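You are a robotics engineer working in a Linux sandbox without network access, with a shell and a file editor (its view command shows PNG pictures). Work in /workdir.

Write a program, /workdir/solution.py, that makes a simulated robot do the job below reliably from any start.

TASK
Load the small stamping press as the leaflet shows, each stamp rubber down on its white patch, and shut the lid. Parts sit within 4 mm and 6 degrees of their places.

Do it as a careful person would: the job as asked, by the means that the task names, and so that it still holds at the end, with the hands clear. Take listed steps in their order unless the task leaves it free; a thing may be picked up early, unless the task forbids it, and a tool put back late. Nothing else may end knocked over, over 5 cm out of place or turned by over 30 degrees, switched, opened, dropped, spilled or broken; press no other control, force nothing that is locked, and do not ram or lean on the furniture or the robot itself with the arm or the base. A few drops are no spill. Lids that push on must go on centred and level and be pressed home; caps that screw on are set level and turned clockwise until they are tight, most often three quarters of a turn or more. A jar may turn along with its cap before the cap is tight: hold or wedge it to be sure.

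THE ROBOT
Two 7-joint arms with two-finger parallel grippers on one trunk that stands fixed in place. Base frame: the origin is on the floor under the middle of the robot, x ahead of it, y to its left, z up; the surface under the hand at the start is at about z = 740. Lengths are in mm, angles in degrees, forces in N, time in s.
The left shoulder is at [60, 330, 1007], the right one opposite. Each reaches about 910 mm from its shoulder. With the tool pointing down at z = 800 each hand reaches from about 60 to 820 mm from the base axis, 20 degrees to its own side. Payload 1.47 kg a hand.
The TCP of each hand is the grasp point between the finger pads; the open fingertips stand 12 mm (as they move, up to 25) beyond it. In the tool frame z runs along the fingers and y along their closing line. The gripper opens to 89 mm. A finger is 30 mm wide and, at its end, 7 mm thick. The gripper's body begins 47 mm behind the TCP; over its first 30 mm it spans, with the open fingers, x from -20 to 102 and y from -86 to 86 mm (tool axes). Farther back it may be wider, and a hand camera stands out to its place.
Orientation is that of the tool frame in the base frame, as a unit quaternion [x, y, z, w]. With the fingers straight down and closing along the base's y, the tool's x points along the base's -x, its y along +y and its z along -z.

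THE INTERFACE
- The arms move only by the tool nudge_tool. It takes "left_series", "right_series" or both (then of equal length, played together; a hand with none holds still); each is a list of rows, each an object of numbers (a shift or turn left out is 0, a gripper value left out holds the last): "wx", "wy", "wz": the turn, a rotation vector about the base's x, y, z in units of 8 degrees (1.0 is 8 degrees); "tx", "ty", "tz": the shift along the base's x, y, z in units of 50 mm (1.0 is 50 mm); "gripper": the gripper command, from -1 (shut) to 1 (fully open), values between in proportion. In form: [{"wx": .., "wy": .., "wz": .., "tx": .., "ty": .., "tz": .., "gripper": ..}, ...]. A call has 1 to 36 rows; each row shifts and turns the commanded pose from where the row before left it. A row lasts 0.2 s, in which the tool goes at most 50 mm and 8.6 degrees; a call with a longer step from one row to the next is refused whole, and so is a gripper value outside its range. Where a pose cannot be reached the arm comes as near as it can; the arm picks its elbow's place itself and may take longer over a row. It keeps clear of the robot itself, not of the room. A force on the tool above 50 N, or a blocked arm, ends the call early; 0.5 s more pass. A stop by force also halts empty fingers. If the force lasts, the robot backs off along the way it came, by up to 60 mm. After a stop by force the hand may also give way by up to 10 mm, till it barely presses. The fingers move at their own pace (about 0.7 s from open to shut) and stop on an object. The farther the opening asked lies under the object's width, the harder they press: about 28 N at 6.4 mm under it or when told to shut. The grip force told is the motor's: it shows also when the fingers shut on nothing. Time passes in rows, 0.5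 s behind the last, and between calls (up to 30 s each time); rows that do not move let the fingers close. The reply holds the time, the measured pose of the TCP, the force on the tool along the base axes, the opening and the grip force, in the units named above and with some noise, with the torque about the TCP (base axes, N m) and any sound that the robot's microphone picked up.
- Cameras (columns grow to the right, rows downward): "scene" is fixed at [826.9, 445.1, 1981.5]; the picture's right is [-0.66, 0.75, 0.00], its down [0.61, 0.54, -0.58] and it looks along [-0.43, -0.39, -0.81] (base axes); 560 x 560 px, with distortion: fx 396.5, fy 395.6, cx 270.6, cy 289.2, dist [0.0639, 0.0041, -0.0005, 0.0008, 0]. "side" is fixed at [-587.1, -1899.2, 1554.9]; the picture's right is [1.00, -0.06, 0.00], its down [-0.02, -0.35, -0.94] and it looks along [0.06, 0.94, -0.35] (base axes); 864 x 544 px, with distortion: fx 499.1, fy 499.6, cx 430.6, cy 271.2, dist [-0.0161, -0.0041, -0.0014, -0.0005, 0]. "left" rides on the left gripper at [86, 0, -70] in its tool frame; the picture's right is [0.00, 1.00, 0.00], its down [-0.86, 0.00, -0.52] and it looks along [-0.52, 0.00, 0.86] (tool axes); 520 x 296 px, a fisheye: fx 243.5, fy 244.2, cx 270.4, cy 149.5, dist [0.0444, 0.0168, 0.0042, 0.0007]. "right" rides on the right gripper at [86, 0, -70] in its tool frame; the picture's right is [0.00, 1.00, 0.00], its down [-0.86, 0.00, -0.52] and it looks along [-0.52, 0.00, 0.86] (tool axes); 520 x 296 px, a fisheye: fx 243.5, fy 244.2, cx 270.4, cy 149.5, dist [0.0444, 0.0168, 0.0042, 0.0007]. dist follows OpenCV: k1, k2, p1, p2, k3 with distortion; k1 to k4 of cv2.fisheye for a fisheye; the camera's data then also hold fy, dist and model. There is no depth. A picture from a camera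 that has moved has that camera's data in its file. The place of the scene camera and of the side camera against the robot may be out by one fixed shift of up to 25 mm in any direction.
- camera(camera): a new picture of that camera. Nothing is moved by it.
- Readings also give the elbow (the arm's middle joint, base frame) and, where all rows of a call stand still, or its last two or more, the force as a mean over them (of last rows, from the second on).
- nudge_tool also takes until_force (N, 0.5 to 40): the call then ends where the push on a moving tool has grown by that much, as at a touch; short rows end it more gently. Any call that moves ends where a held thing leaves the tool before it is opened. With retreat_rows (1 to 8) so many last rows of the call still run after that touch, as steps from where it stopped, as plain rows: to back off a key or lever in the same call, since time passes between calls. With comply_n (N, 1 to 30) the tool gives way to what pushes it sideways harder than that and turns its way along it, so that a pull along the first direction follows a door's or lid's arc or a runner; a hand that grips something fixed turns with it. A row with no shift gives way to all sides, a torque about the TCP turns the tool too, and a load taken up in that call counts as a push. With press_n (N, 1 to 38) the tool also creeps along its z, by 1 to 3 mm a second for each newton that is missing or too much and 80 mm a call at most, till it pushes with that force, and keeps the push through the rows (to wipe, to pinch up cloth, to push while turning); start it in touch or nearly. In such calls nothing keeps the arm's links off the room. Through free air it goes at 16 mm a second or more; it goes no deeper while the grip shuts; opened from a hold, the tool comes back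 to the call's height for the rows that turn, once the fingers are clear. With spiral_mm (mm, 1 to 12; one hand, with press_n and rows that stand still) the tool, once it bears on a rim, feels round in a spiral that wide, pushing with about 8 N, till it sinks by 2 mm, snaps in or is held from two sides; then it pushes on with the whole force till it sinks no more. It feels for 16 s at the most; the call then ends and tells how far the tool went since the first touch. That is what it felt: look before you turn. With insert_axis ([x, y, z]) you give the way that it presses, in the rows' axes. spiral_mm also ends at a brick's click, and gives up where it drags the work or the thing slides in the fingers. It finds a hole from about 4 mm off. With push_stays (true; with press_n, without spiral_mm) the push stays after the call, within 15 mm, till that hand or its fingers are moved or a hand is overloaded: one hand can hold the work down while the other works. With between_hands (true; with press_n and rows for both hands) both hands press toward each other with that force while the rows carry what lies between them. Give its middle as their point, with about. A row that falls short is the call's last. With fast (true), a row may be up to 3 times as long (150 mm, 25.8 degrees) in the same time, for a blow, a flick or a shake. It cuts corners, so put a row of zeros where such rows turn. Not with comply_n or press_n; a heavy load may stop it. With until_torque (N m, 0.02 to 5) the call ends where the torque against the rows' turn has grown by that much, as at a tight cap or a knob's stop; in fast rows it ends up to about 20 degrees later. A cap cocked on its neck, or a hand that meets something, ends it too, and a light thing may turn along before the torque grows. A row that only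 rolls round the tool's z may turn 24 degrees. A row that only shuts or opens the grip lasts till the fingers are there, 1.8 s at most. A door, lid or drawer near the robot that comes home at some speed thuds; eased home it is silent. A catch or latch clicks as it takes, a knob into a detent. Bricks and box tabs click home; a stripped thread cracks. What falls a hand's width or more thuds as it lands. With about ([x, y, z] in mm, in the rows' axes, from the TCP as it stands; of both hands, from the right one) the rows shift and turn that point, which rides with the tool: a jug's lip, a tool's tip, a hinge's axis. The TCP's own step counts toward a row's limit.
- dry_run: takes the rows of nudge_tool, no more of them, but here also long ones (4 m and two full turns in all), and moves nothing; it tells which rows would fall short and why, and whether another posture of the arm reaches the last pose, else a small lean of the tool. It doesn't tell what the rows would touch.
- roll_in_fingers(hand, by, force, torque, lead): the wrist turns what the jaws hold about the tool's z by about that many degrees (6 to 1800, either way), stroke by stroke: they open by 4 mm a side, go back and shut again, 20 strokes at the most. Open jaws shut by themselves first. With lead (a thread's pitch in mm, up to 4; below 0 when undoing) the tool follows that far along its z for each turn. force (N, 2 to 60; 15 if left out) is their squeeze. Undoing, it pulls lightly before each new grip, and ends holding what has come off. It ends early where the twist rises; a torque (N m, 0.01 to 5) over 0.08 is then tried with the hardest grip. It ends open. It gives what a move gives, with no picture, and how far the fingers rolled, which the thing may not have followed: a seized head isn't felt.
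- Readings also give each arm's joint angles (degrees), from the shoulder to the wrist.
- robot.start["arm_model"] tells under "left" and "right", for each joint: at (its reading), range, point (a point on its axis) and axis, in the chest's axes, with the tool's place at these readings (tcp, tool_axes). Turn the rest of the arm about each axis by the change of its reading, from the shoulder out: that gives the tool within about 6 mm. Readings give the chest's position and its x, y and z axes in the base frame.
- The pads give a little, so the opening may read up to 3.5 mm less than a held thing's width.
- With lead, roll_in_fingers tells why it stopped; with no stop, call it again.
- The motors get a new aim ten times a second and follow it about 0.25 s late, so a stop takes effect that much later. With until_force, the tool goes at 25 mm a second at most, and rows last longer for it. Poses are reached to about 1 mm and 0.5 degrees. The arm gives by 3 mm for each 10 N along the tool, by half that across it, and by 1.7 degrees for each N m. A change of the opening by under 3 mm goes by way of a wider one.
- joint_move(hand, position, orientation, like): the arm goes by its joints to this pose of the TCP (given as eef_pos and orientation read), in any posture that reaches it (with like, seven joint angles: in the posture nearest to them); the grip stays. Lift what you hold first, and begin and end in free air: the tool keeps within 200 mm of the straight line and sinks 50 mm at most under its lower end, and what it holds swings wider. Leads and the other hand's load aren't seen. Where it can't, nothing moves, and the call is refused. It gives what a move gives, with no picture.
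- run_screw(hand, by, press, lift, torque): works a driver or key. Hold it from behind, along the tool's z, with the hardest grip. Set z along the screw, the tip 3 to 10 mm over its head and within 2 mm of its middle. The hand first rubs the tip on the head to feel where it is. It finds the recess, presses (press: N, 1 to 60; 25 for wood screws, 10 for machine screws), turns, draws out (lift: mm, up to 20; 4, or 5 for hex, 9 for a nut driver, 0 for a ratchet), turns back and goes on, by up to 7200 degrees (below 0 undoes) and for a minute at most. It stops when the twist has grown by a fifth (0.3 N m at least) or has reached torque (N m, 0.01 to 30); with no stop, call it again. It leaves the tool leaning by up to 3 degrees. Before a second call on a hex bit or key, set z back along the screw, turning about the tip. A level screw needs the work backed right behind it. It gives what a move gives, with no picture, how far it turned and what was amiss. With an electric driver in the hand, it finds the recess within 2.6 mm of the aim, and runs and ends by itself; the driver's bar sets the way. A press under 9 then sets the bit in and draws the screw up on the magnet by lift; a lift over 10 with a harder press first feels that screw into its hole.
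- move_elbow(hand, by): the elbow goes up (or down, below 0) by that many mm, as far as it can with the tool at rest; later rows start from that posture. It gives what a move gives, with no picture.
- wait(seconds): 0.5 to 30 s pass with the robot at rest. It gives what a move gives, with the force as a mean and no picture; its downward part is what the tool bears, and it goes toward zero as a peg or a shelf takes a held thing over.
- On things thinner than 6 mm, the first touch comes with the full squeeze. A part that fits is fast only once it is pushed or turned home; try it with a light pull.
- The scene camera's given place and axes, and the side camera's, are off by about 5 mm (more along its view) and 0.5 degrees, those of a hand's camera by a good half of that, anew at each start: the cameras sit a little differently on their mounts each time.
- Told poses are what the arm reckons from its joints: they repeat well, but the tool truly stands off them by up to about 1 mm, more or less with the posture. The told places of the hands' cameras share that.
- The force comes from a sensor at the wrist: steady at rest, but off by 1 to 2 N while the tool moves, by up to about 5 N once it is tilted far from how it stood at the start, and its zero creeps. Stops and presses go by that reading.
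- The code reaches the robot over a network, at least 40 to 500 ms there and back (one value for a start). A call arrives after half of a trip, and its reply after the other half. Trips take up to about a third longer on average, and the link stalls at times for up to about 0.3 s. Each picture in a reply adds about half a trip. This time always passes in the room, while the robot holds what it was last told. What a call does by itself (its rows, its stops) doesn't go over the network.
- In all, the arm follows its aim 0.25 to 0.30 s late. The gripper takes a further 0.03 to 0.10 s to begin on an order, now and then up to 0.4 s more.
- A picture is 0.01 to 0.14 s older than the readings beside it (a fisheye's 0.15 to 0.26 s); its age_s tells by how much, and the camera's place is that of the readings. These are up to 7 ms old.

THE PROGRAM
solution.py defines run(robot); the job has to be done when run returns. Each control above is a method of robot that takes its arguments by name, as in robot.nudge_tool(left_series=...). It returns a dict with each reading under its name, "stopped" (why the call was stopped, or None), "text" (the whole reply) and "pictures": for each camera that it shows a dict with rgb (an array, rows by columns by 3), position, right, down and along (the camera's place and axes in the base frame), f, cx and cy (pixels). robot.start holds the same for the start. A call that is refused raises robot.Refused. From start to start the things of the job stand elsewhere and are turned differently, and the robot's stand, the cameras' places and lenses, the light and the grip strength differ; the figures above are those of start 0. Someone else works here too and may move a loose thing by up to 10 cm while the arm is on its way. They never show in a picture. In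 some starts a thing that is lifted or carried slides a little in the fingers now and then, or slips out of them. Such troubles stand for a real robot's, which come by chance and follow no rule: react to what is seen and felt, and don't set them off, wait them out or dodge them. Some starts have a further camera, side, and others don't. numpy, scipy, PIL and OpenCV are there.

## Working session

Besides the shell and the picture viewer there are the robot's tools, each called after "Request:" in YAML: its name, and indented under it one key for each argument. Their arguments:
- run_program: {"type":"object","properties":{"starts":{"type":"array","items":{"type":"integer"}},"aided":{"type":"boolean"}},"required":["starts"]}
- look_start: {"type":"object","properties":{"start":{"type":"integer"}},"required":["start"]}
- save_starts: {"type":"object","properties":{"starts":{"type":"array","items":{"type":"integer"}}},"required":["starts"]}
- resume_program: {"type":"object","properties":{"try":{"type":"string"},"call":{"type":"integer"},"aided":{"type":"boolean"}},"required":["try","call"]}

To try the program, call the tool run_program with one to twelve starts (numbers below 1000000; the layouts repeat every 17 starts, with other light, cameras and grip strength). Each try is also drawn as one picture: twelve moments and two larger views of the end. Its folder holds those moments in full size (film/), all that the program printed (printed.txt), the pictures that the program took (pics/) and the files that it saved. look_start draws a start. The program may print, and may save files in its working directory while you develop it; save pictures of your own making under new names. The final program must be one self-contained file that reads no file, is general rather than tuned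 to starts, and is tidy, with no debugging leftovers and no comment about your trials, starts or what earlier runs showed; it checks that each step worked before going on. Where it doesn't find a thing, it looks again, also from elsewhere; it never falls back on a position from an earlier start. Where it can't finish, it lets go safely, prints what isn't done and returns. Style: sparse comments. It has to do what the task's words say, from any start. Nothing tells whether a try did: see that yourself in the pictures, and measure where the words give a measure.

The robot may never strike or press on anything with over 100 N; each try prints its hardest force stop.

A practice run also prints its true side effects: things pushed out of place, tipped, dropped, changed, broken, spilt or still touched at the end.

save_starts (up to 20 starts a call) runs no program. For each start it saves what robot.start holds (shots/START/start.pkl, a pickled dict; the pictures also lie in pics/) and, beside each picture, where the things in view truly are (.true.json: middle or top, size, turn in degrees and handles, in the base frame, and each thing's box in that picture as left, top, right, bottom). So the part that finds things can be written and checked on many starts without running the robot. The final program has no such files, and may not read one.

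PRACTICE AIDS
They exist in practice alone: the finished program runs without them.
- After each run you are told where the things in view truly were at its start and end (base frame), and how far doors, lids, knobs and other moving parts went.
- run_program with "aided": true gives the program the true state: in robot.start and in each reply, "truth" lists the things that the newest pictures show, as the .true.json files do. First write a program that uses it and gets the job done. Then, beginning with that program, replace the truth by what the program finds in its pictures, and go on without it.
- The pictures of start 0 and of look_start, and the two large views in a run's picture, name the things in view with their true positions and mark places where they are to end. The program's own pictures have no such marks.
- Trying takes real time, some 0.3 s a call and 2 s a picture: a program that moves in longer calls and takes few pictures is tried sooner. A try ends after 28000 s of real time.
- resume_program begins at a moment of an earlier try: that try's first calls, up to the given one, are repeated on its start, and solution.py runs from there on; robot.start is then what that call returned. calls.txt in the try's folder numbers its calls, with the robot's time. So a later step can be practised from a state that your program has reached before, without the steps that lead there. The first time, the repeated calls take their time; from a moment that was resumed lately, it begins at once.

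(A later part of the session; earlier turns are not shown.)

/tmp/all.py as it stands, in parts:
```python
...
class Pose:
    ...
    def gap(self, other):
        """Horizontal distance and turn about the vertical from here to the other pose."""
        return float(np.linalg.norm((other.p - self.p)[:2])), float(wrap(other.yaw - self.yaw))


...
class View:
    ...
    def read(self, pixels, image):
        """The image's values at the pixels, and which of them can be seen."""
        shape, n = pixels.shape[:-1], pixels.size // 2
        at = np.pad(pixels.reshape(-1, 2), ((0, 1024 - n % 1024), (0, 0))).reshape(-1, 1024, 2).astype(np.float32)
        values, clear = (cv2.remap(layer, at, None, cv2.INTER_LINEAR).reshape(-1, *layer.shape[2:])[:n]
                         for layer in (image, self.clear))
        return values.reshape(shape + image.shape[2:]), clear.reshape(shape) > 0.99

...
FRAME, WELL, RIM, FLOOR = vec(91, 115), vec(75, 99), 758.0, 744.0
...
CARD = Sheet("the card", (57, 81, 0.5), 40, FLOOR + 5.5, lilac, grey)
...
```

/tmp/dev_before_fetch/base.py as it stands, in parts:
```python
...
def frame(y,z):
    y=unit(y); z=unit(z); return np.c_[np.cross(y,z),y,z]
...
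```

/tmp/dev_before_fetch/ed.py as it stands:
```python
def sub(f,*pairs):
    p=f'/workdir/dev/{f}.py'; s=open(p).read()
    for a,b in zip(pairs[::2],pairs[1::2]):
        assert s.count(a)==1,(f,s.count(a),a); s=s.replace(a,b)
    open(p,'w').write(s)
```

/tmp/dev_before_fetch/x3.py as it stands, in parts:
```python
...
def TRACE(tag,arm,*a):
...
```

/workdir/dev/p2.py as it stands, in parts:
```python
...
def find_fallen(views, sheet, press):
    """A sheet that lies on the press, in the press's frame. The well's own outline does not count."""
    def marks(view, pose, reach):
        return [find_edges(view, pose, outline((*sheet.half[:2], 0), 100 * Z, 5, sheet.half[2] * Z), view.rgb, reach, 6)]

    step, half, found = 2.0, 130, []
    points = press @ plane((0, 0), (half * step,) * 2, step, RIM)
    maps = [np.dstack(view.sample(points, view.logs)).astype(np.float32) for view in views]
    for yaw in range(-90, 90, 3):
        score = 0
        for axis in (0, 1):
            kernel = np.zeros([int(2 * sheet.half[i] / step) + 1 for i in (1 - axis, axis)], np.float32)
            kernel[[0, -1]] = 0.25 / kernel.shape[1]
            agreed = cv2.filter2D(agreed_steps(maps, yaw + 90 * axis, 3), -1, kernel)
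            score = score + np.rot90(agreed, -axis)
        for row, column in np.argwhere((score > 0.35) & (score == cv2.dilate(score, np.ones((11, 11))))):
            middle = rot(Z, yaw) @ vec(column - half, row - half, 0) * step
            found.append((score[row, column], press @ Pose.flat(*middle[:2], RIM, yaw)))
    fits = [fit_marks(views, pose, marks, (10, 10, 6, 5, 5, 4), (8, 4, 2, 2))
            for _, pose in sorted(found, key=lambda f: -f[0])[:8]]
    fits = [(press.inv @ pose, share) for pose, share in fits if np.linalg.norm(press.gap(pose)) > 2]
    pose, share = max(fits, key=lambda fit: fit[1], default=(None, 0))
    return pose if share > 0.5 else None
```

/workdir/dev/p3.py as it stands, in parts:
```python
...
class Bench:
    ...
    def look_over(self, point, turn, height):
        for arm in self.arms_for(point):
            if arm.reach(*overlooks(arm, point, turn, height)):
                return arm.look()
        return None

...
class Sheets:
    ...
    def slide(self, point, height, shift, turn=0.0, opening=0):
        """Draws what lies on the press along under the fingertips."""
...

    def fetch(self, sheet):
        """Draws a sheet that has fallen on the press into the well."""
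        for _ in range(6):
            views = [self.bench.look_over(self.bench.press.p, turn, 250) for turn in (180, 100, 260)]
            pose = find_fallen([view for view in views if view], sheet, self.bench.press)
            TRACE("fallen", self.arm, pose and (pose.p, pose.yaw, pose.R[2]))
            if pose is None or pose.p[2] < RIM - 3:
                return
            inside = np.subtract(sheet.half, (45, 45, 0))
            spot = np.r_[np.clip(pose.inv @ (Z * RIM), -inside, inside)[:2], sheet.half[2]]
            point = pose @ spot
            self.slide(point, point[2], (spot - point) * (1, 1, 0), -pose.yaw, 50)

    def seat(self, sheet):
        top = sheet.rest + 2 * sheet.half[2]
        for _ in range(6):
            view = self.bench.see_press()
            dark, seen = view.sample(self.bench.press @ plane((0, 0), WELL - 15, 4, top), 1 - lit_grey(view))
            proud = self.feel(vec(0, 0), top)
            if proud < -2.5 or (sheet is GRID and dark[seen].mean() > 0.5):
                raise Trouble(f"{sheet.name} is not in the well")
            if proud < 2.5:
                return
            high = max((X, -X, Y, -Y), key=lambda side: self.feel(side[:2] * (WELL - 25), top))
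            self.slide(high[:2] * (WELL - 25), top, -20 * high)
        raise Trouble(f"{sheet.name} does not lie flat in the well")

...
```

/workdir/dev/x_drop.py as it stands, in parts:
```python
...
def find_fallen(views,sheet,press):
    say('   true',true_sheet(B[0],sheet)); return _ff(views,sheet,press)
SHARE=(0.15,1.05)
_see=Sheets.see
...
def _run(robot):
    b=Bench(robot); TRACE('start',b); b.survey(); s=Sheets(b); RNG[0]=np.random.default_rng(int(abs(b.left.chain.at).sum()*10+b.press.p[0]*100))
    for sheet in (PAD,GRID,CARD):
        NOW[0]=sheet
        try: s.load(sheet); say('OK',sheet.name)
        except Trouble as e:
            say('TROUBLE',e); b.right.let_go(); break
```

Request:
run_program:
  starts: [110,111,112,113,114,115,116,117]
  aided: true

```text
start 110: the program ran to its end; ended at 752 s after 391 calls; force stops 0; side effects: none; picture: runs/039_start110/film.png
truly, at the start (base frame, mm): small stamping press middle [524.0, -30.0, 749.0], turned 114.0 degrees; daisy rubber stamp middle [695.0, 362.0, 752.0], turned 90.0 degrees; butterfly rubber stamp middle [695.0, 298.0, 752.0], turned 90.0 degrees; star rubber stamp middle [696.0, 234.0, 752.0], turned 90.0 degrees; leaf rubber stamp middle [628.0, 370.0, 752.0], turned 90.0 degrees; heart rubber stamp middle [627.0, 322.0, 752.0], turned 90.0 degrees; greeting rubber stamp middle [628.0, 248.0, 752.0], turned 90.0 degrees; teal magnet middle [761.0, 440.0, 744.0], turned 138.0 degrees; teal magnet middle [723.0, 46.0, 744.0], turned -56.0 degrees; teal magnet middle [721.0, 110.0, 744.0], turned 83.0 degrees; teal magnet middle [678.0, 143.0, 744.0], turned 109.0 degrees; lilac card panel middle [578.0, -309.0, 803.0], turned -95.0 degrees; magnetic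 grid sheet middle [574.0, -349.0, 820.0], turned -95.0 degrees; thick foam pad middle [570.0, -389.0, 820.0], turned 85.0 degrees; sheet holder middle [574.0, -349.0, 756.0], turned -95.0 degrees; small press lid middle [446.0, 143.0, 760.0], turned to 178.0 degrees (shut 0.0, open 178.0)
truly, at the end (base frame, mm): small stamping press middle [524.0, -30.0, 749.0], turned 114.0 degrees; daisy rubber stamp middle [695.0, 362.0, 752.0], turned 90.0 degrees; butterfly rubber stamp middle [695.0, 298.0, 752.0], turned 90.0 degrees; star rubber stamp middle [696.0, 234.0, 752.0], turned 90.0 degrees; leaf rubber stamp middle [628.0, 370.0, 752.0], turned 90.0 degrees; heart rubber stamp middle [627.0, 322.0, 752.0], turned 90.0 degrees; greeting rubber stamp middle [628.0, 248.0, 752.0], turned 90.0 degrees; teal magnet middle [761.0, 440.0, 744.0], turned 138.0 degrees; teal magnet middle [723.0, 46.0, 744.0], turned -56.0 degrees; teal magnet middle [721.0, 110.0, 744.0], turned 83.0 degrees; teal magnet middle [678.0, 143.0, 744.0], turned 109.0 degrees; lilac card panel middle [578.0, -310.0, 803.0], turned -95.0 degrees; magnetic grid sheet middle [574.0, -350.0, 820.0], turned -95.0 degrees; thick foam pad middle [552.0, -91.0, 759.0], turned 32.0 degrees; small press lid middle [446.0, 143.0, 760.0], turned to 178.0 degrees (shut 0.0, open 178.0); sheet holder middle [574.0, -349.0, 756.0], turned -95.0 degrees
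truly, parts that move: small press lid turns from 0 (shut) to 178 (open) degrees: 178 at the start, 178 to 178 on the way, 178 at the end
fo64.9/y-82 gr328.3/y-29/t89 li274.5/y151/t89 te284.0/y10 te282.5/y10 te244.4/y85 te157.9/y85 st299.1/y156 bu395.4/y171 da475.1/y156 gr265.6/y156 le440.6/y136 he363.8/y156 lid[178.0] 106miss

start 111: the program ran to its end; ended at 312 s after 180 calls; force stops 0; side effects: none; picture: runs/039_start111/film.png
truly, at the start (base frame, mm): small stamping press middle [555.0, 65.0, 749.0], turned -73.0 degrees; daisy rubber stamp middle [745.0, 412.0, 752.0], turned 90.0 degrees; butterfly rubber stamp middle [745.0, 348.0, 752.0], turned 90.0 degrees; star rubber stamp middle [747.0, 284.0, 752.0], turned 90.0 degrees; leaf rubber stamp middle [678.0, 420.0, 752.0], turned 90.0 degrees; heart rubber stamp middle [678.0, 372.0, 752.0], turned 90.0 degrees; greeting rubber stamp middle [678.0, 298.0, 752.0], turned 90.0 degrees; teal magnet middle [444.0, 241.0, 744.0], turned -154.0 degrees; teal magnet middle [684.0, 503.0, 744.0], turned 54.0 degrees; teal magnet middle [831.0, 427.0, 744.0], turned 143.0 degrees; teal magnet middle [530.0, 455.0, 750.0], turned 128.0 degrees; lilac card panel middle [638.0, -250.0, 803.0], turned -89.0 degrees; magnetic grid sheet middle [639.0, -290.0, 820.0], turned 91.0 degrees; thick foam pad middle [640.0, -330.0, 820.0], turned 92.0 degrees; small press lid middle [611.0, -116.0, 760.0], turned to 178.0 degrees (shut 0.0, open 178.0); stamp board middle [660.0, 350.0, 744.0], turned -90.0 degrees
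truly, at the end (base frame, mm): small stamping press middle [555.0, 65.0, 749.0], turned -73.0 degrees; daisy rubber stamp middle [745.0, 412.0, 752.0], turned 90.0 degrees; butterfly rubber stamp middle [745.0, 348.0, 752.0], turned 90.0 degrees; star rubber stamp middle [747.0, 284.0, 752.0], turned 90.0 degrees; leaf rubber stamp middle [678.0, 420.0, 752.0], turned 90.0 degrees; heart rubber stamp middle [678.0, 372.0, 752.0], turned 90.0 degrees; greeting rubber stamp middle [678.0, 298.0, 752.0], turned 90.0 degrees; teal magnet middle [444.0, 241.0, 744.0], turned -154.0 degrees; teal magnet middle [831.0, 427.0, 744.0], turned 143.0 degrees; lilac card panel middle [638.0, -250.0, 803.0], turned 93.0 degrees; magnetic grid sheet middle [639.0, -291.0, 820.0], turned -89.0 degrees; thick foam pad middle [619.0, -276.0, 846.0], turned -84.0 degrees; small press lid middle [611.0, -116.0, 760.0], turned to 178.0 degrees (shut 0.0, open 178.0); stamp board middle [660.0, 350.0, 744.0], turned -90.0 degrees; cut-out holder middle [570.0, 45.0, 529.0], turned -90.0 degrees; press leaflet middle [913.0, 96.0, 873.0], turned -92.0 degrees
truly, parts that move: small press lid turns from 0 (shut) to 178 (open) degrees: 178 at the start, 178 to 178 on the way, 178 at the end
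fo364.4/y-11 gr376.0/y-16/t89 li351.0/y166/t90 te196.8/y-81 te242.2/y-81 te255.8/y9 te242.9/y9 st307.3/y-17 bu318.2/y-2 da348.3/y-17 gr311.3/y-17 le355.4/y-37 he337.4/y-17 lid[178.0] 103miss

start 112: the program ran to its end; ended at 360 s after 168 calls; force stops 0; side effects: none; picture: runs/039_start112/film.png
truly, at the start (base frame, mm): small stamping press middle [406.0, 0.0, 749.0], turned 79.0 degrees; daisy rubber stamp middle [695.0, 412.0, 752.0], turned 90.0 degrees; butterfly rubber stamp middle [695.0, 348.0, 752.0], turned 90.0 degrees; star rubber stamp middle [696.0, 284.0, 752.0], turned 90.0 degrees; leaf rubber stamp middle [628.0, 420.0, 752.0], turned 90.0 degrees; heart rubber stamp middle [627.0, 372.0, 752.0], turned 90.0 degrees; greeting rubber stamp middle [628.0, 298.0, 752.0], turned 90.0 degrees; teal magnet middle [446.0, 206.0, 744.0], turned -30.0 degrees; teal magnet middle [755.0, 360.0, 744.0], turned -135.0 degrees; teal magnet middle [460.0, 282.0, 744.0], turned -84.0 degrees; teal magnet middle [384.0, 310.0, 744.0], turned 97.0 degrees; lilac card panel middle [579.0, -231.0, 803.0], turned -114.0 degrees; magnetic grid sheet middle [562.0, -268.0, 820.0], turned -114.0 degrees; thick foam pad middle [546.0, -304.0, 820.0], turned 66.0 degrees; small press lid middle [441.0, 187.0, 760.0], turned to 178.0 degrees (shut 0.0, open 178.0); stamp board middle [610.0, 350.0, 744.0], turned -90.0 degrees
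truly, at the end (base frame, mm): small stamping press middle [406.0, 0.0, 749.0], turned 79.0 degrees; daisy rubber stamp middle [695.0, 412.0, 752.0], turned 90.0 degrees; butterfly rubber stamp middle [695.0, 348.0, 752.0], turned 90.0 degrees; star rubber stamp middle [696.0, 284.0, 752.0], turned 90.0 degrees; leaf rubber stamp middle [628.0, 420.0, 752.0], turned 90.0 degrees; heart rubber stamp middle [627.0, 372.0, 752.0], turned 90.0 degrees; greeting rubber stamp middle [628.0, 298.0, 752.0], turned 90.0 degrees; teal magnet middle [446.0, 206.0, 744.0], turned -30.0 degrees; teal magnet middle [755.0, 360.0, 744.0], turned -135.0 degrees; teal magnet middle [460.0, 282.0, 744.0], turned -84.0 degrees; teal magnet middle [384.0, 310.0, 744.0], turned 97.0 degrees; lilac card panel middle [579.0, -231.0, 803.0], turned 66.0 degrees; magnetic grid sheet middle [562.0, -268.0, 820.0], turned 66.0 degrees; thick foam pad middle [342.0, -164.0, 753.0], turned -149.0 degrees; small press lid middle [441.0, 187.0, 760.0], turned to 178.0 degrees (shut 0.0, open 178.0); sheet holder middle [562.0, -268.0, 756.0], turned -114.0 degrees
truly, parts that move: small press lid turns from 0 (shut) to 178 (open) degrees: 178 at the start, 178 to 178 on the way, 178 at the end
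fo172.8/y-49 gr315.5/y-14/t90 li266.1/y-14/t90 te267.1/y70 te214.6/y70 te171.1/y-20 te179.3/y-20 st390.6/y-170 bu465.1/y-155 da552.8/y-170 gr363.4/y-170 le521.4/y170 he443.6/y-170 lid[178.0] 131miss

start 113: the program ran to its end; ended at 300 s after 177 calls; force stops 0; side effects: none; picture: runs/039_start113/film.png
truly, at the start (base frame, mm): small stamping press middle [587.0, -175.0, 749.0], turned 165.0 degrees; daisy rubber stamp middle [695.0, 312.0, 752.0], turned 90.0 degrees; butterfly rubber stamp middle [695.0, 248.0, 752.0], turned 90.0 degrees; star rubber stamp middle [696.0, 184.0, 752.0], turned 90.0 degrees; leaf rubber stamp middle [628.0, 320.0, 752.0], turned 90.0 degrees; heart rubber stamp middle [627.0, 272.0, 752.0], turned 90.0 degrees; greeting rubber stamp middle [628.0, 198.0, 752.0], turned 90.0 degrees; teal magnet middle [493.0, 320.0, 752.0], turned 131.0 degrees; teal magnet middle [452.0, 63.0, 744.0], turned 148.0 degrees; teal magnet middle [643.0, 127.0, 748.0], turned 57.0 degrees; teal magnet middle [766.0, 303.0, 744.0], turned -90.0 degrees; lilac card panel middle [616.0, -370.0, 803.0], turned -98.0 degrees; magnetic grid sheet middle [610.0, -410.0, 820.0], turned -98.0 degrees; thick foam pad middle [605.0, -449.0, 820.0], turned 82.0 degrees; small press lid middle [404.0, -126.0, 760.0], turned to 178.0 degrees (shut 0.0, open 178.0); sheet holder middle [610.0, -410.0, 756.0], turned -98.0 degrees
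truly, at the end (base frame, mm): small stamping press middle [587.0, -175.0, 749.0], turned 165.0 degrees; daisy rubber stamp middle [695.0, 312.0, 752.0], turned 90.0 degrees; butterfly rubber stamp middle [695.0, 248.0, 752.0], turned 90.0 degrees; star rubber stamp middle [696.0, 184.0, 752.0], turned 90.0 degrees; leaf rubber stamp middle [628.0, 320.0, 752.0], turned 90.0 degrees; heart rubber stamp middle [627.0, 272.0, 752.0], turned 90.0 degrees; greeting rubber stamp middle [628.0, 198.0, 752.0], turned 90.0 degrees; teal magnet middle [493.0, 320.0, 752.0], turned 131.0 degrees; teal magnet middle [452.0, 63.0, 744.0], turned 148.0 degrees; teal magnet middle [643.0, 127.0, 748.0], turned 57.0 degrees; teal magnet middle [766.0, 303.0, 744.0], turned -90.0 degrees; lilac card panel middle [617.0, -371.0, 803.0], turned -98.0 degrees; magnetic grid sheet middle [611.0, -409.0, 820.0], turned 82.0 degrees; thick foam pad middle [518.0, -324.0, 814.0], turned -65.0 degrees; small press lid middle [404.0, -126.0, 760.0], turned to 178.0 degrees (shut 0.0, open 178.0); sheet holder middle [610.0, -410.0, 756.0], turned -98.0 degrees
truly, parts that move: small press lid turns from 0 (shut) to 178 (open) degrees: 178 at the start, 178 to 178 on the way, 178 at the end
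fo178.3/y-50 gr244.5/y-83/t91 li214.5/y97/t89 te356.5/y-17 te322.1/y-17 te268.3/y73 te200.4/y73 st362.9/y105 bu473.8/y120 da526.8/y105 gr304.4/y105 le477.5/y85 he419.8/y105 lid[178.0] 108miss

start 114: the program ran to its end; ended at 310 s after 181 calls; force stops 0; side effects: none; picture: runs/039_start114/film.png
truly, at the start (base frame, mm): small stamping press middle [604.0, -25.0, 749.0], turned 148.0 degrees; daisy rubber stamp middle [745.0, 362.0, 752.0], turned 90.0 degrees; butterfly rubber stamp middle [745.0, 298.0, 752.0], turned 90.0 degrees; star rubber stamp middle [746.0, 234.0, 752.0], turned 90.0 degrees; leaf rubber stamp middle [678.0, 370.0, 752.0], turned 90.0 degrees; heart rubber stamp middle [677.0, 322.0, 752.0], turned 90.0 degrees; greeting rubber stamp middle [678.0, 248.0, 752.0], turned 90.0 degrees; teal magnet middle [685.0, 167.0, 744.0], turned -113.0 degrees; teal magnet middle [825.0, 398.0, 744.0], turned 10.0 degrees; teal magnet middle [524.0, 368.0, 749.0], turned -140.0 degrees; teal magnet middle [395.0, 282.0, 744.0], turned -170.0 degrees; lilac card panel middle [666.0, -291.0, 803.0], turned -81.0 degrees; magnetic grid sheet middle [672.0, -330.0, 820.0], turned -81.0 degrees; thick foam pad middle [679.0, -370.0, 820.0], turned 99.0 degrees; small press lid middle [443.0, 76.0, 760.0], turned to 178.0 degrees (shut 0.0, open 178.0); stamp board middle [660.0, 300.0, 744.0], turned -90.0 degrees
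truly, at the end (base frame, mm): small stamping press middle [604.0, -25.0, 749.0], turned 148.0 degrees; daisy rubber stamp middle [745.0, 362.0, 752.0], turned 90.0 degrees; butterfly rubber stamp middle [745.0, 298.0, 752.0], turned 90.0 degrees; star rubber stamp middle [746.0, 234.0, 752.0], turned 90.0 degrees; leaf rubber stamp middle [678.0, 370.0, 752.0], turned 90.0 degrees; heart rubber stamp middle [677.0, 322.0, 752.0], turned 90.0 degrees; greeting rubber stamp middle [678.0, 248.0, 752.0], turned 90.0 degrees; teal magnet middle [685.0, 167.0, 744.0], turned -113.0 degrees; teal magnet middle [825.0, 398.0, 744.0], turned 10.0 degrees; teal magnet middle [395.0, 282.0, 744.0], turned -170.0 degrees; lilac card panel middle [666.0, -292.0, 803.0], turned -81.0 degrees; magnetic grid sheet middle [672.0, -330.0, 820.0], turned 3.0 degrees; thick foam pad middle [613.0, -236.0, 784.0], turned -82.0 degrees; small press lid middle [443.0, 76.0, 760.0], turned to 178.0 degrees (shut 0.0, open 178.0); press leaflet middle [908.0, -41.0, 873.0], turned -88.0 degrees; sheet holder middle [672.0, -330.0, 756.0], turned -81.0 degrees
truly, parts that move: small press lid turns from 0 (shut) to 178 (open) degrees: 178 at the start, 178 to 178 on the way, 178 at the end
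fo212.6/y-50 gr318.1/y35/t90 li278.0/y131/t89 te286.6/y-81 te276.0/y-81 te232.9/y9 te143.1/y9 st282.2/y122 bu388.4/y137 da446.5/y122 gr219.4/y122 le266.3/y-76/t0 he331.9/y122 lid[178.0] 112miss

start 115: the program crashed; ended at 104 s after 67 calls; force stops 0; side effects: wp foam is still touched; picture: runs/039_start115/film.png
truly, at the start (base frame, mm): small stamping press middle [589.0, -37.0, 749.0], turned 122.0 degrees; daisy rubber stamp middle [695.0, 362.0, 752.0], turned 90.0 degrees; butterfly rubber stamp middle [695.0, 298.0, 752.0], turned 90.0 degrees; star rubber stamp middle [696.0, 234.0, 752.0], turned 90.0 degrees; leaf rubber stamp middle [628.0, 370.0, 752.0], turned 90.0 degrees; heart rubber stamp middle [627.0, 322.0, 752.0], turned 90.0 degrees; greeting rubber stamp middle [628.0, 248.0, 752.0], turned 90.0 degrees; teal magnet middle [706.0, 423.0, 746.0], turned -171.0 degrees; teal magnet middle [385.0, 242.0, 744.0], turned -19.0 degrees; teal magnet middle [475.0, 304.0, 744.0], turned -86.0 degrees; teal magnet middle [606.0, 445.0, 744.0], turned 50.0 degrees; lilac card panel middle [646.0, -293.0, 803.0], turned -102.0 degrees; magnetic grid sheet middle [637.0, -332.0, 820.0], turned -102.0 degrees; thick foam pad middle [629.0, -372.0, 820.0], turned 78.0 degrees; stamp board middle [610.0, 300.0, 744.0], turned -90.0 degrees; small press lid middle [488.0, 124.0, 760.0], turned to 178.0 degrees (shut 0.0, open 178.0)
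truly, at the end (base frame, mm): small stamping press middle [589.0, -37.0, 749.0], turned 122.0 degrees; daisy rubber stamp middle [695.0, 362.0, 752.0], turned 90.0 degrees; butterfly rubber stamp middle [695.0, 298.0, 752.0], turned 90.0 degrees; star rubber stamp middle [696.0, 234.0, 752.0], turned 90.0 degrees; leaf rubber stamp middle [628.0, 370.0, 752.0], turned 90.0 degrees; heart rubber stamp middle [627.0, 322.0, 752.0], turned 90.0 degrees; greeting rubber stamp middle [628.0, 248.0, 752.0], turned 90.0 degrees; teal magnet middle [706.0, 423.0, 746.0], turned -171.0 degrees; teal magnet middle [385.0, 242.0, 744.0], turned -19.0 degrees; teal magnet middle [475.0, 304.0, 744.0], turned -86.0 degrees; teal magnet middle [606.0, 445.0, 744.0], turned 50.0 degrees; lilac card panel middle [646.0, -293.0, 803.0], turned 78.0 degrees; magnetic grid sheet middle [637.0, -332.0, 820.0], turned 78.0 degrees; thick foam pad middle [557.0, -367.0, 1108.0], turned 82.0 degrees; sheet holder middle [637.0, -332.0, 756.0], turned -102.0 degrees
truly, parts that move: small press lid turns from 0 (shut) to 178 (open) degrees: 178 at the start, 178 to 178 on the way, 178 at the end
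fo489.0/y-44 gr304.1/y-44/t90 li254.7/y-44/t90 te394.7/y39 te340.1/y39 te303.3/y-51 te309.0/y62 st275.3/y148 bu375.8/y163 da460.5/y148 gr263.5/y148 le437.7/y128 he359.9/y148 lid[] 
Traceback (most recent call last):
  File "solution.py", line 2191, in run
    try: _run(robot)
         ~~~~^^^^^^^
  File "solution.py", line 2229, in _run
    try: s.load(sheet); say('OK',sheet.name)
         ~~~~~~^^^^^^^
  File "solution.py", line 1346, in load
    self.lay(sheet, *self.take(sheet, pose))
                     ~~~~~~~~~^^^^^^^^^^^^^
  File "solution.py", line 1448, in take
    arm.travel(self.leaning(sheet, turn, lean, ENTRY + Z * 60, ROLL) @ grip, lay_q, load)
    ~~~~~~~~~~^^^^^^^^^^^^^^^^^^^^^^^^^^^^^^^^^^^^^^^^^^^^^^^^^^^^^^^^^^^^^^^^^^^^^^^^^^^
  File "solution.py", line 2206, in travel
    f=min(1,(s*L[-1]-L[i-1])/(L[i]-L[i-1])); qq=way[i-1]+f*(way[i]-way[i-1]); jm(self.chain.forward(qq)[0],qq)
                                                                              ~~^^^^^^^^^^^^^^^^^^^^^^^^^^^^^^
  File "solution.py", line 345, in _joint_move
    reply = self._call("joint_move", hand=self.side, position=goal.p.tolist(),
  File "solution.py", line 2143, in call
    try: r=_call(self,control,**a)
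           ~~~~~^^^^^^^^^^^^^^^^^^
  File "solution.py", line 237, in _call
    reply = getattr(self.robot, control)(**arguments)
Refused: it found no way there; nothing moved

start 116: the program ran to its end; ended at 682 s after 374 calls; force stops 0; side effects: none; picture: runs/039_start116/film.png
truly, at the start (base frame, mm): small stamping press middle [517.0, -57.0, 749.0], turned 106.0 degrees; daisy rubber stamp middle [695.0, 362.0, 752.0], turned 90.0 degrees; butterfly rubber stamp middle [695.0, 298.0, 752.0], turned 90.0 degrees; star rubber stamp middle [697.0, 234.0, 752.0], turned 90.0 degrees; leaf rubber stamp middle [628.0, 370.0, 752.0], turned 90.0 degrees; heart rubber stamp middle [628.0, 322.0, 752.0], turned 90.0 degrees; greeting rubber stamp middle [628.0, 248.0, 752.0], turned 90.0 degrees; teal magnet middle [432.0, 222.0, 744.0], turned 161.0 degrees; teal magnet middle [757.0, 315.0, 744.0], turned -126.0 degrees; teal magnet middle [552.0, 287.0, 752.0], turned -168.0 degrees; teal magnet middle [489.0, 284.0, 752.0], turned 50.0 degrees; lilac card panel middle [578.0, -277.0, 803.0], turned -90.0 degrees; magnetic grid sheet middle [578.0, -317.0, 820.0], turned -90.0 degrees; thick foam pad middle [578.0, -357.0, 820.0], turned 90.0 degrees; small press lid middle [464.0, 125.0, 760.0], turned to 178.0 degrees (shut 0.0, open 178.0); stamp board middle [610.0, 300.0, 744.0], turned -90.0 degrees
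truly, at the end (base frame, mm): small stamping press middle [517.0, -57.0, 749.0], turned 106.0 degrees; daisy rubber stamp middle [695.0, 362.0, 752.0], turned 90.0 degrees; butterfly rubber stamp middle [695.0, 298.0, 752.0], turned 90.0 degrees; star rubber stamp middle [697.0, 234.0, 752.0], turned 90.0 degrees; leaf rubber stamp middle [628.0, 370.0, 752.0], turned 90.0 degrees; heart rubber stamp middle [628.0, 322.0, 752.0], turned 90.0 degrees; greeting rubber stamp middle [628.0, 248.0, 752.0], turned 90.0 degrees; teal magnet middle [432.0, 222.0, 744.0], turned 161.0 degrees; teal magnet middle [757.0, 315.0, 744.0], turned -126.0 degrees; teal magnet middle [552.0, 287.0, 752.0], turned -168.0 degrees; teal magnet middle [489.0, 284.0, 752.0], turned 50.0 degrees; lilac card panel middle [578.0, -277.0, 803.0], turned -90.0 degrees; magnetic grid sheet middle [578.0, -318.0, 820.0], turned -90.0 degrees; thick foam pad middle [497.0, -17.0, 760.0], turned -22.0 degrees; small press lid middle [464.0, 125.0, 760.0], turned to 178.0 degrees (shut 0.0, open 178.0); sheet holder middle [578.0, -317.0, 756.0], turned -90.0 degrees
truly, parts that move: small press lid turns from 0 (shut) to 178 (open) degrees: 178 at the start, 178 to 178 on the way, 178 at the end
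fo50.2/y52 gr273.9/y-16/t89 li214.5/y164/t90 te345.6/y55 te291.8/y55 te251.5/y-35 te258.9/y-35 st326.1/y164 bu418.1/y179 da504.3/y164 gr303.8/y164 le476.0/y144 he397.4/y164 lid[178.0] 113miss

start 117: the program ran to its end; ended at 139 s after 93 calls; force stops 0; side effects: none; picture: runs/039_start117/film.png
truly, at the start (base frame, mm): small stamping press middle [562.0, -157.0, 749.0], turned 82.0 degrees; daisy rubber stamp middle [695.0, 262.0, 752.0], turned 90.0 degrees; butterfly rubber stamp middle [695.0, 198.0, 752.0], turned 90.0 degrees; star rubber stamp middle [696.0, 134.0, 752.0], turned 90.0 degrees; leaf rubber stamp middle [628.0, 270.0, 752.0], turned 90.0 degrees; heart rubber stamp middle [627.0, 222.0, 752.0], turned 90.0 degrees; greeting rubber stamp middle [628.0, 148.0, 752.0], turned 90.0 degrees; teal magnet middle [801.0, 213.0, 744.0], turned -4.0 degrees; teal magnet middle [538.0, 250.0, 752.0], turned -36.0 degrees; teal magnet middle [698.0, 320.0, 749.0], turned -60.0 degrees; teal magnet middle [467.0, 241.0, 746.0], turned -100.0 degrees; lilac card panel middle [596.0, -393.0, 803.0], turned -81.0 degrees; magnetic grid sheet middle [602.0, -433.0, 820.0], turned -81.0 degrees; thick foam pad middle [608.0, -472.0, 820.0], turned 99.0 degrees; small press lid middle [589.0, 31.0, 760.0], turned to 178.0 degrees (shut 0.0, open 178.0); stamp board middle [610.0, 200.0, 744.0], turned -90.0 degrees
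truly, at the end (base frame, mm): small stamping press middle [562.0, -157.0, 749.0], turned 82.0 degrees; daisy rubber stamp middle [695.0, 262.0, 752.0], turned 90.0 degrees; butterfly rubber stamp middle [695.0, 198.0, 752.0], turned 90.0 degrees; star rubber stamp middle [696.0, 134.0, 752.0], turned 90.0 degrees; leaf rubber stamp middle [628.0, 270.0, 752.0], turned 90.0 degrees; heart rubber stamp middle [627.0, 222.0, 752.0], turned 90.0 degrees; greeting rubber stamp middle [628.0, 148.0, 752.0], turned 90.0 degrees; teal magnet middle [801.0, 213.0, 744.0], turned -4.0 degrees; teal magnet middle [538.0, 250.0, 752.0], turned -36.0 degrees; teal magnet middle [467.0, 241.0, 746.0], turned -100.0 degrees; lilac card panel middle [596.0, -394.0, 803.0], turned -81.0 degrees; magnetic grid sheet middle [602.0, -433.0, 820.0], turned 99.0 degrees; thick foam pad middle [439.0, -286.0, 754.0], turned 113.0 degrees; small press lid middle [589.0, 31.0, 760.0], turned to 178.0 degrees (shut 0.0, open 178.0); sheet holder middle [602.0, -433.0, 756.0], turned -81.0 degrees; press leaflet middle [860.0, -81.0, 873.0], turned -93.0 degrees
truly, parts that move: small press lid turns from 0 (shut) to 178 (open) degrees: 178 at the start, 178 to 178 on the way, 178 at the end
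fo175.6/y31 gr284.5/y17/t90 li220.6/y-163/t89 te436.3/y-2/t90 te382.3/y-2/t90 te360.9/y88/t90 te378.3/y4 st307.4/y-172 bu381.6/y-157 da486.7/y-172 gr334.5/y-172 le326.8/y-15/t0 he407.3/y-172 lid[178.0] 104miss
```

```bash
cd /workdir; for d in runs/039*; do echo $d; grep "DROP\|true\|fallen\|TROUBLE\|OK\|STOP\|REFUS" $d/trace.txt | cut -c1-130; done
```

```text
runs/039_start110
DROP the foam pad 0.27 [-262.6   90.8 1077.4]
   true [-97.7  -8.3 760. ] y-77 t171
120 fallen [-97.1  -8.  760.8] -76.6 [0.  0.2 1. ]  r o88.8
   true [-97.7  -8.3 760. ] y-77 t171
168 fallen [-97.   -7.9 760.9] -76.5 [0.  0.2 1. ]  r o88.8
   true [-97.7  -8.3 760. ] y-76 t171
216 fallen [-97.4  -8.2 760.6] -76.4 [0.  0.1 1. ]  r o88.8
   true [-97.7  -8.3 760. ] y-76 t171
264 fallen [-97.8  -8.1 760.6] -76.2 [0.  0.1 1. ]  r o88.8
   true [-97.7  -8.3 760. ] y-76 t171
312 fallen [-97.9  -8.3 760.7] -76.1 [0.  0.1 1. ]  r o88.8
   true [-97.7  -8.3 760. ] y-76 t171
360 fallen [-98.2  -7.8 760.5] -76.0 [0.  0.1 1. ]  r o88.8
TROUBLE the foam pad does not lie flat in the well
runs/039_start111
DROP the foam pad 0.34 [ 349.4  -40.4 1085.3]
   true [348.7 -38.8 846. ] y-11 t81
118 fallen [ -0.9  16.5 758. ] -0.05 [ 0. -0.  1.]  r o88.8
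   true [348.7 -38.8 846. ] y-11 t81
150 fallen [ -0.6  16.5 757.8] -0.11 [ 0. -0.  1.]  r o88.8
   true [348.7 -38.8 846. ] y-11 t81
181 fallen [ -0.9  16.5 757.6] -0.13 [ 0. -0.  1.]  r o88.8
   true [348.7 -38.8 846. ] y-11 t81
213 fallen [ -0.7  16.4 758. ] -0.08 [ 0. -0.  1.]  r o88.8
   true [348.7 -38.8 846. ] y-11 t81
244 fallen [ -0.5  16.4 757.6] -0.07 [ 0. -0.  1.]  r o88.8
   true [348.7 -38.8 846. ] y-11 t81
276 fallen [ -1.   17.4 763.9] -0.17 [ 0.  -0.1  1. ]  r o88.8
TROUBLE the foam pad is not in the well
runs/039_start112
DROP the foam pad 0.62 [ -81.   -41.7 1060.6]
   true [-168.6   32.   753. ] y132 t175
150 fallen [  1.5   1.5 757.8] 0.29 [-0. -0.  1.]  r o88.7
   true [-168.6   32.   753. ] y132 t175
186 fallen [ 15.9  -0.2 757.9] 0.14 [-0.  0.  1.]  r o88.7
   true [-168.6   32.   753. ] y132 t175
223 fallen [ 15.9  -1.2 757.2] 0.31 [-0.  0.  1.]  r o88.7
   true [-168.6   32.   753. ] y132 t175
261 fallen [ 16.   -1.2 757.3] 0.40 [-0.  0.  1.]  r o88.7
   true [-168.6   32.   753. ] y132 t175
300 fallen [  1.4   1.7 757.7] 0.26 [-0. -0.  1.]  r o88.7
   true [-168.6   32.   753. ] y132 t175
335 fallen None  r o88.7
TROUBLE the foam pad is not in the well
runs/039_start113
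DROP the foam pad 0.72 [  89.6  121.5 1121. ]
   true [ 30.6 162.7 814. ] y130 t129
122 fallen [ -2.4   0.2 757.7] -0.10 [0. 0. 1.]  r o88.8
   true [ 30.6 162.7 814. ] y130 t129
151 fallen [ -2.5   0.  757.6] -0.07 [0. 0. 1.]  r o88.8
   true [ 30.6 162.7 814. ] y130 t129
180 fallen [ -2.1   0.1 757.9] -0.09 [0. 0. 1.]  r o88.8
   true [ 30.6 162.7 814. ] y130 t129
209 fallen [ -2.2  -0.1 757.6] -0.09 [0. 0. 1.]  r o88.8
   true [ 30.6 162.7 814. ] y130 t129
238 fallen [ -2.5   0.2 757.6] -0.07 [0. 0. 1.]  r o88.8
   true [ 30.6 162.7 814. ] y130 t129
267 fallen [ -2.3   0.1 757.8] -0.08 [0. 0. 1.]  r o88.8
TROUBLE the foam pad is not in the well
runs/039_start114
DROP the foam pad 0.59 [ -62.3  140.8 1048.7]
   true [-116.5  175.8  784. ] y130 t145
126 fallen [ -7.   -4.3 762.7] -6.4 [ 0. -0.  1.]  r o88.8
   true [-116.5  175.8  784. ] y130 t145
156 fallen [ -7.4   1.  764. ] -4.6 [ 0.1 -0.1  1. ]  r o88.8
   true [-116.5  175.8  784. ] y130 t145
187 fallen [ -1.4  -0.6 759.2] 1.9 [-0.  0.  1.]  r o88.8
   true [-116.5  175.8  784. ] y130 t145
216 fallen [ -1.6  -1.  758.9] 1.8 [-0.  0.  1.]  r o88.8
   true [-116.5  175.8  784. ] y130 t145
245 fallen [  5.3  -0.3 762.4] 5.7 [-0.  -0.1  1. ]  r o88.8
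   true [-116.5  175.8  784. ] y130 t145
275 fallen [ -7.7  -5.9 761.1] -7.1 [0. 0. 1.]  r o88.8
TROUBLE the foam pad is not in the well
runs/039_start115
REFUSED joint_move it found no way there; nothing moved
runs/039_start116
DROP the foam pad 0.55 [-155.4   13.2 1065.7]
   true [ 84.1 -10.6 761. ] y-120 t178
128 fallen [ 84.8 -10.9 762.1] 60.0 [ 0. -0.  1.]  r o88.8
   true [ 69.5  -0.  761. ] y-122 t178
172 fallen [ 70.2   0.3 761.8] 57.5 [ 0. -0.  1.]  r o88.8
   true [ 47.2  12.7 761. ] y-126 t179
219 fallen [ 48.   12.8 761.4] 53.6 [ 0. -0.  1.]  r o88.8
   true [ 47.2  12.7 761. ] y-126 t177
259 fallen [ 47.9  13.1 761.8] 53.6 [ 0.1 -0.   1. ]  r o88.8
   true [ 47.2  12.7 761. ] y-126 t179
297 fallen [ 48.   12.9 761.5] 53.7 [ 0. -0.  1.]  r o88.8
   true [ 47.2  12.7 761. ] y-126 t178
335 fallen [ 47.9  12.8 761.8] 53.7 [ 0. -0.  1.]  r o88.8
TROUBLE the foam pad does not lie flat in the well
runs/039_start117
DROP the foam pad 0.52 [-118.4  -39.7 1029.2]
   true [-141.9  103.8  754. ] y31 t174
118 fallen [-142.1  102.1  754.7] 31.1 [ 0.1 -0.1  1. ]  r o88.8
TROUBLE the foam pad is not in the well
```

```bash
cd /workdir; cat > /tmp/e.py <<'EOF'
exec(open('dev/ed.py').read())
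s=open('dev/p3.py').read()
a=s.index('    def fetch(self, sheet):'); b=s.index('    def seat(self, sheet):')
s=s[:a]+'''    def fetch(self, sheet):
        """Draws a sheet that has fallen askew on the press over the well."""
        for _ in range(5):
            views = [self.bench.look_over(self.bench.press.p, turn, 250) for turn in (180, 100, 260)]
            pose = find_fallen([view for view in views if view], sheet, self.bench.press)
            TRACE("fallen", self.arm, pose and (pose.p, pose.yaw, pose.R[2]))
            if pose is None or (abs(pose.yaw) < 1.5 and (sheet is not CARD or np.linalg.norm(pose.p[:2]) < 8)):
                return
            inside = np.subtract(sheet.half, (45, 45, 0))
            spot = np.r_[np.clip(pose.inv @ (Z * RIM), -inside, inside)[:2], sheet.half[2]]
            point = pose @ spot
            self.slide(point, point[2], (spot - point) * (1, 1, 0), -pose.yaw, 50)

'''+s[b:]
open('dev/p3.py','w').write(s)
sub('p2','for yaw in range(-90, 90, 3):','for yaw in range(-48, 49, 3):',
'''    fits = [(press.inv @ pose, share) for pose, share in fits if np.linalg.norm(press.gap(pose)) > 2]
    pose, share = max(fits, key=lambda fit: fit[1], default=(None, 0))
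    return pose if share > 0.5 else None
''','''    pose, share = max(fits, key=lambda fit: fit[1], default=(None, 0))
    return press.inv @ pose if share > 0.5 else None
''',"in the press's frame. The well's own outline does not count.","in the press's frame.")
sub('x_drop','SHARE=(0.15,1.05)','SHARE=(0.8,1.05)',"except Trouble as e:","except (Trouble,robot.Refused) as e:")
EOF
python3 /tmp/e.py; sh mk.sh dev/x3.py dev/x_drop.py
```

```text
(no output)
```

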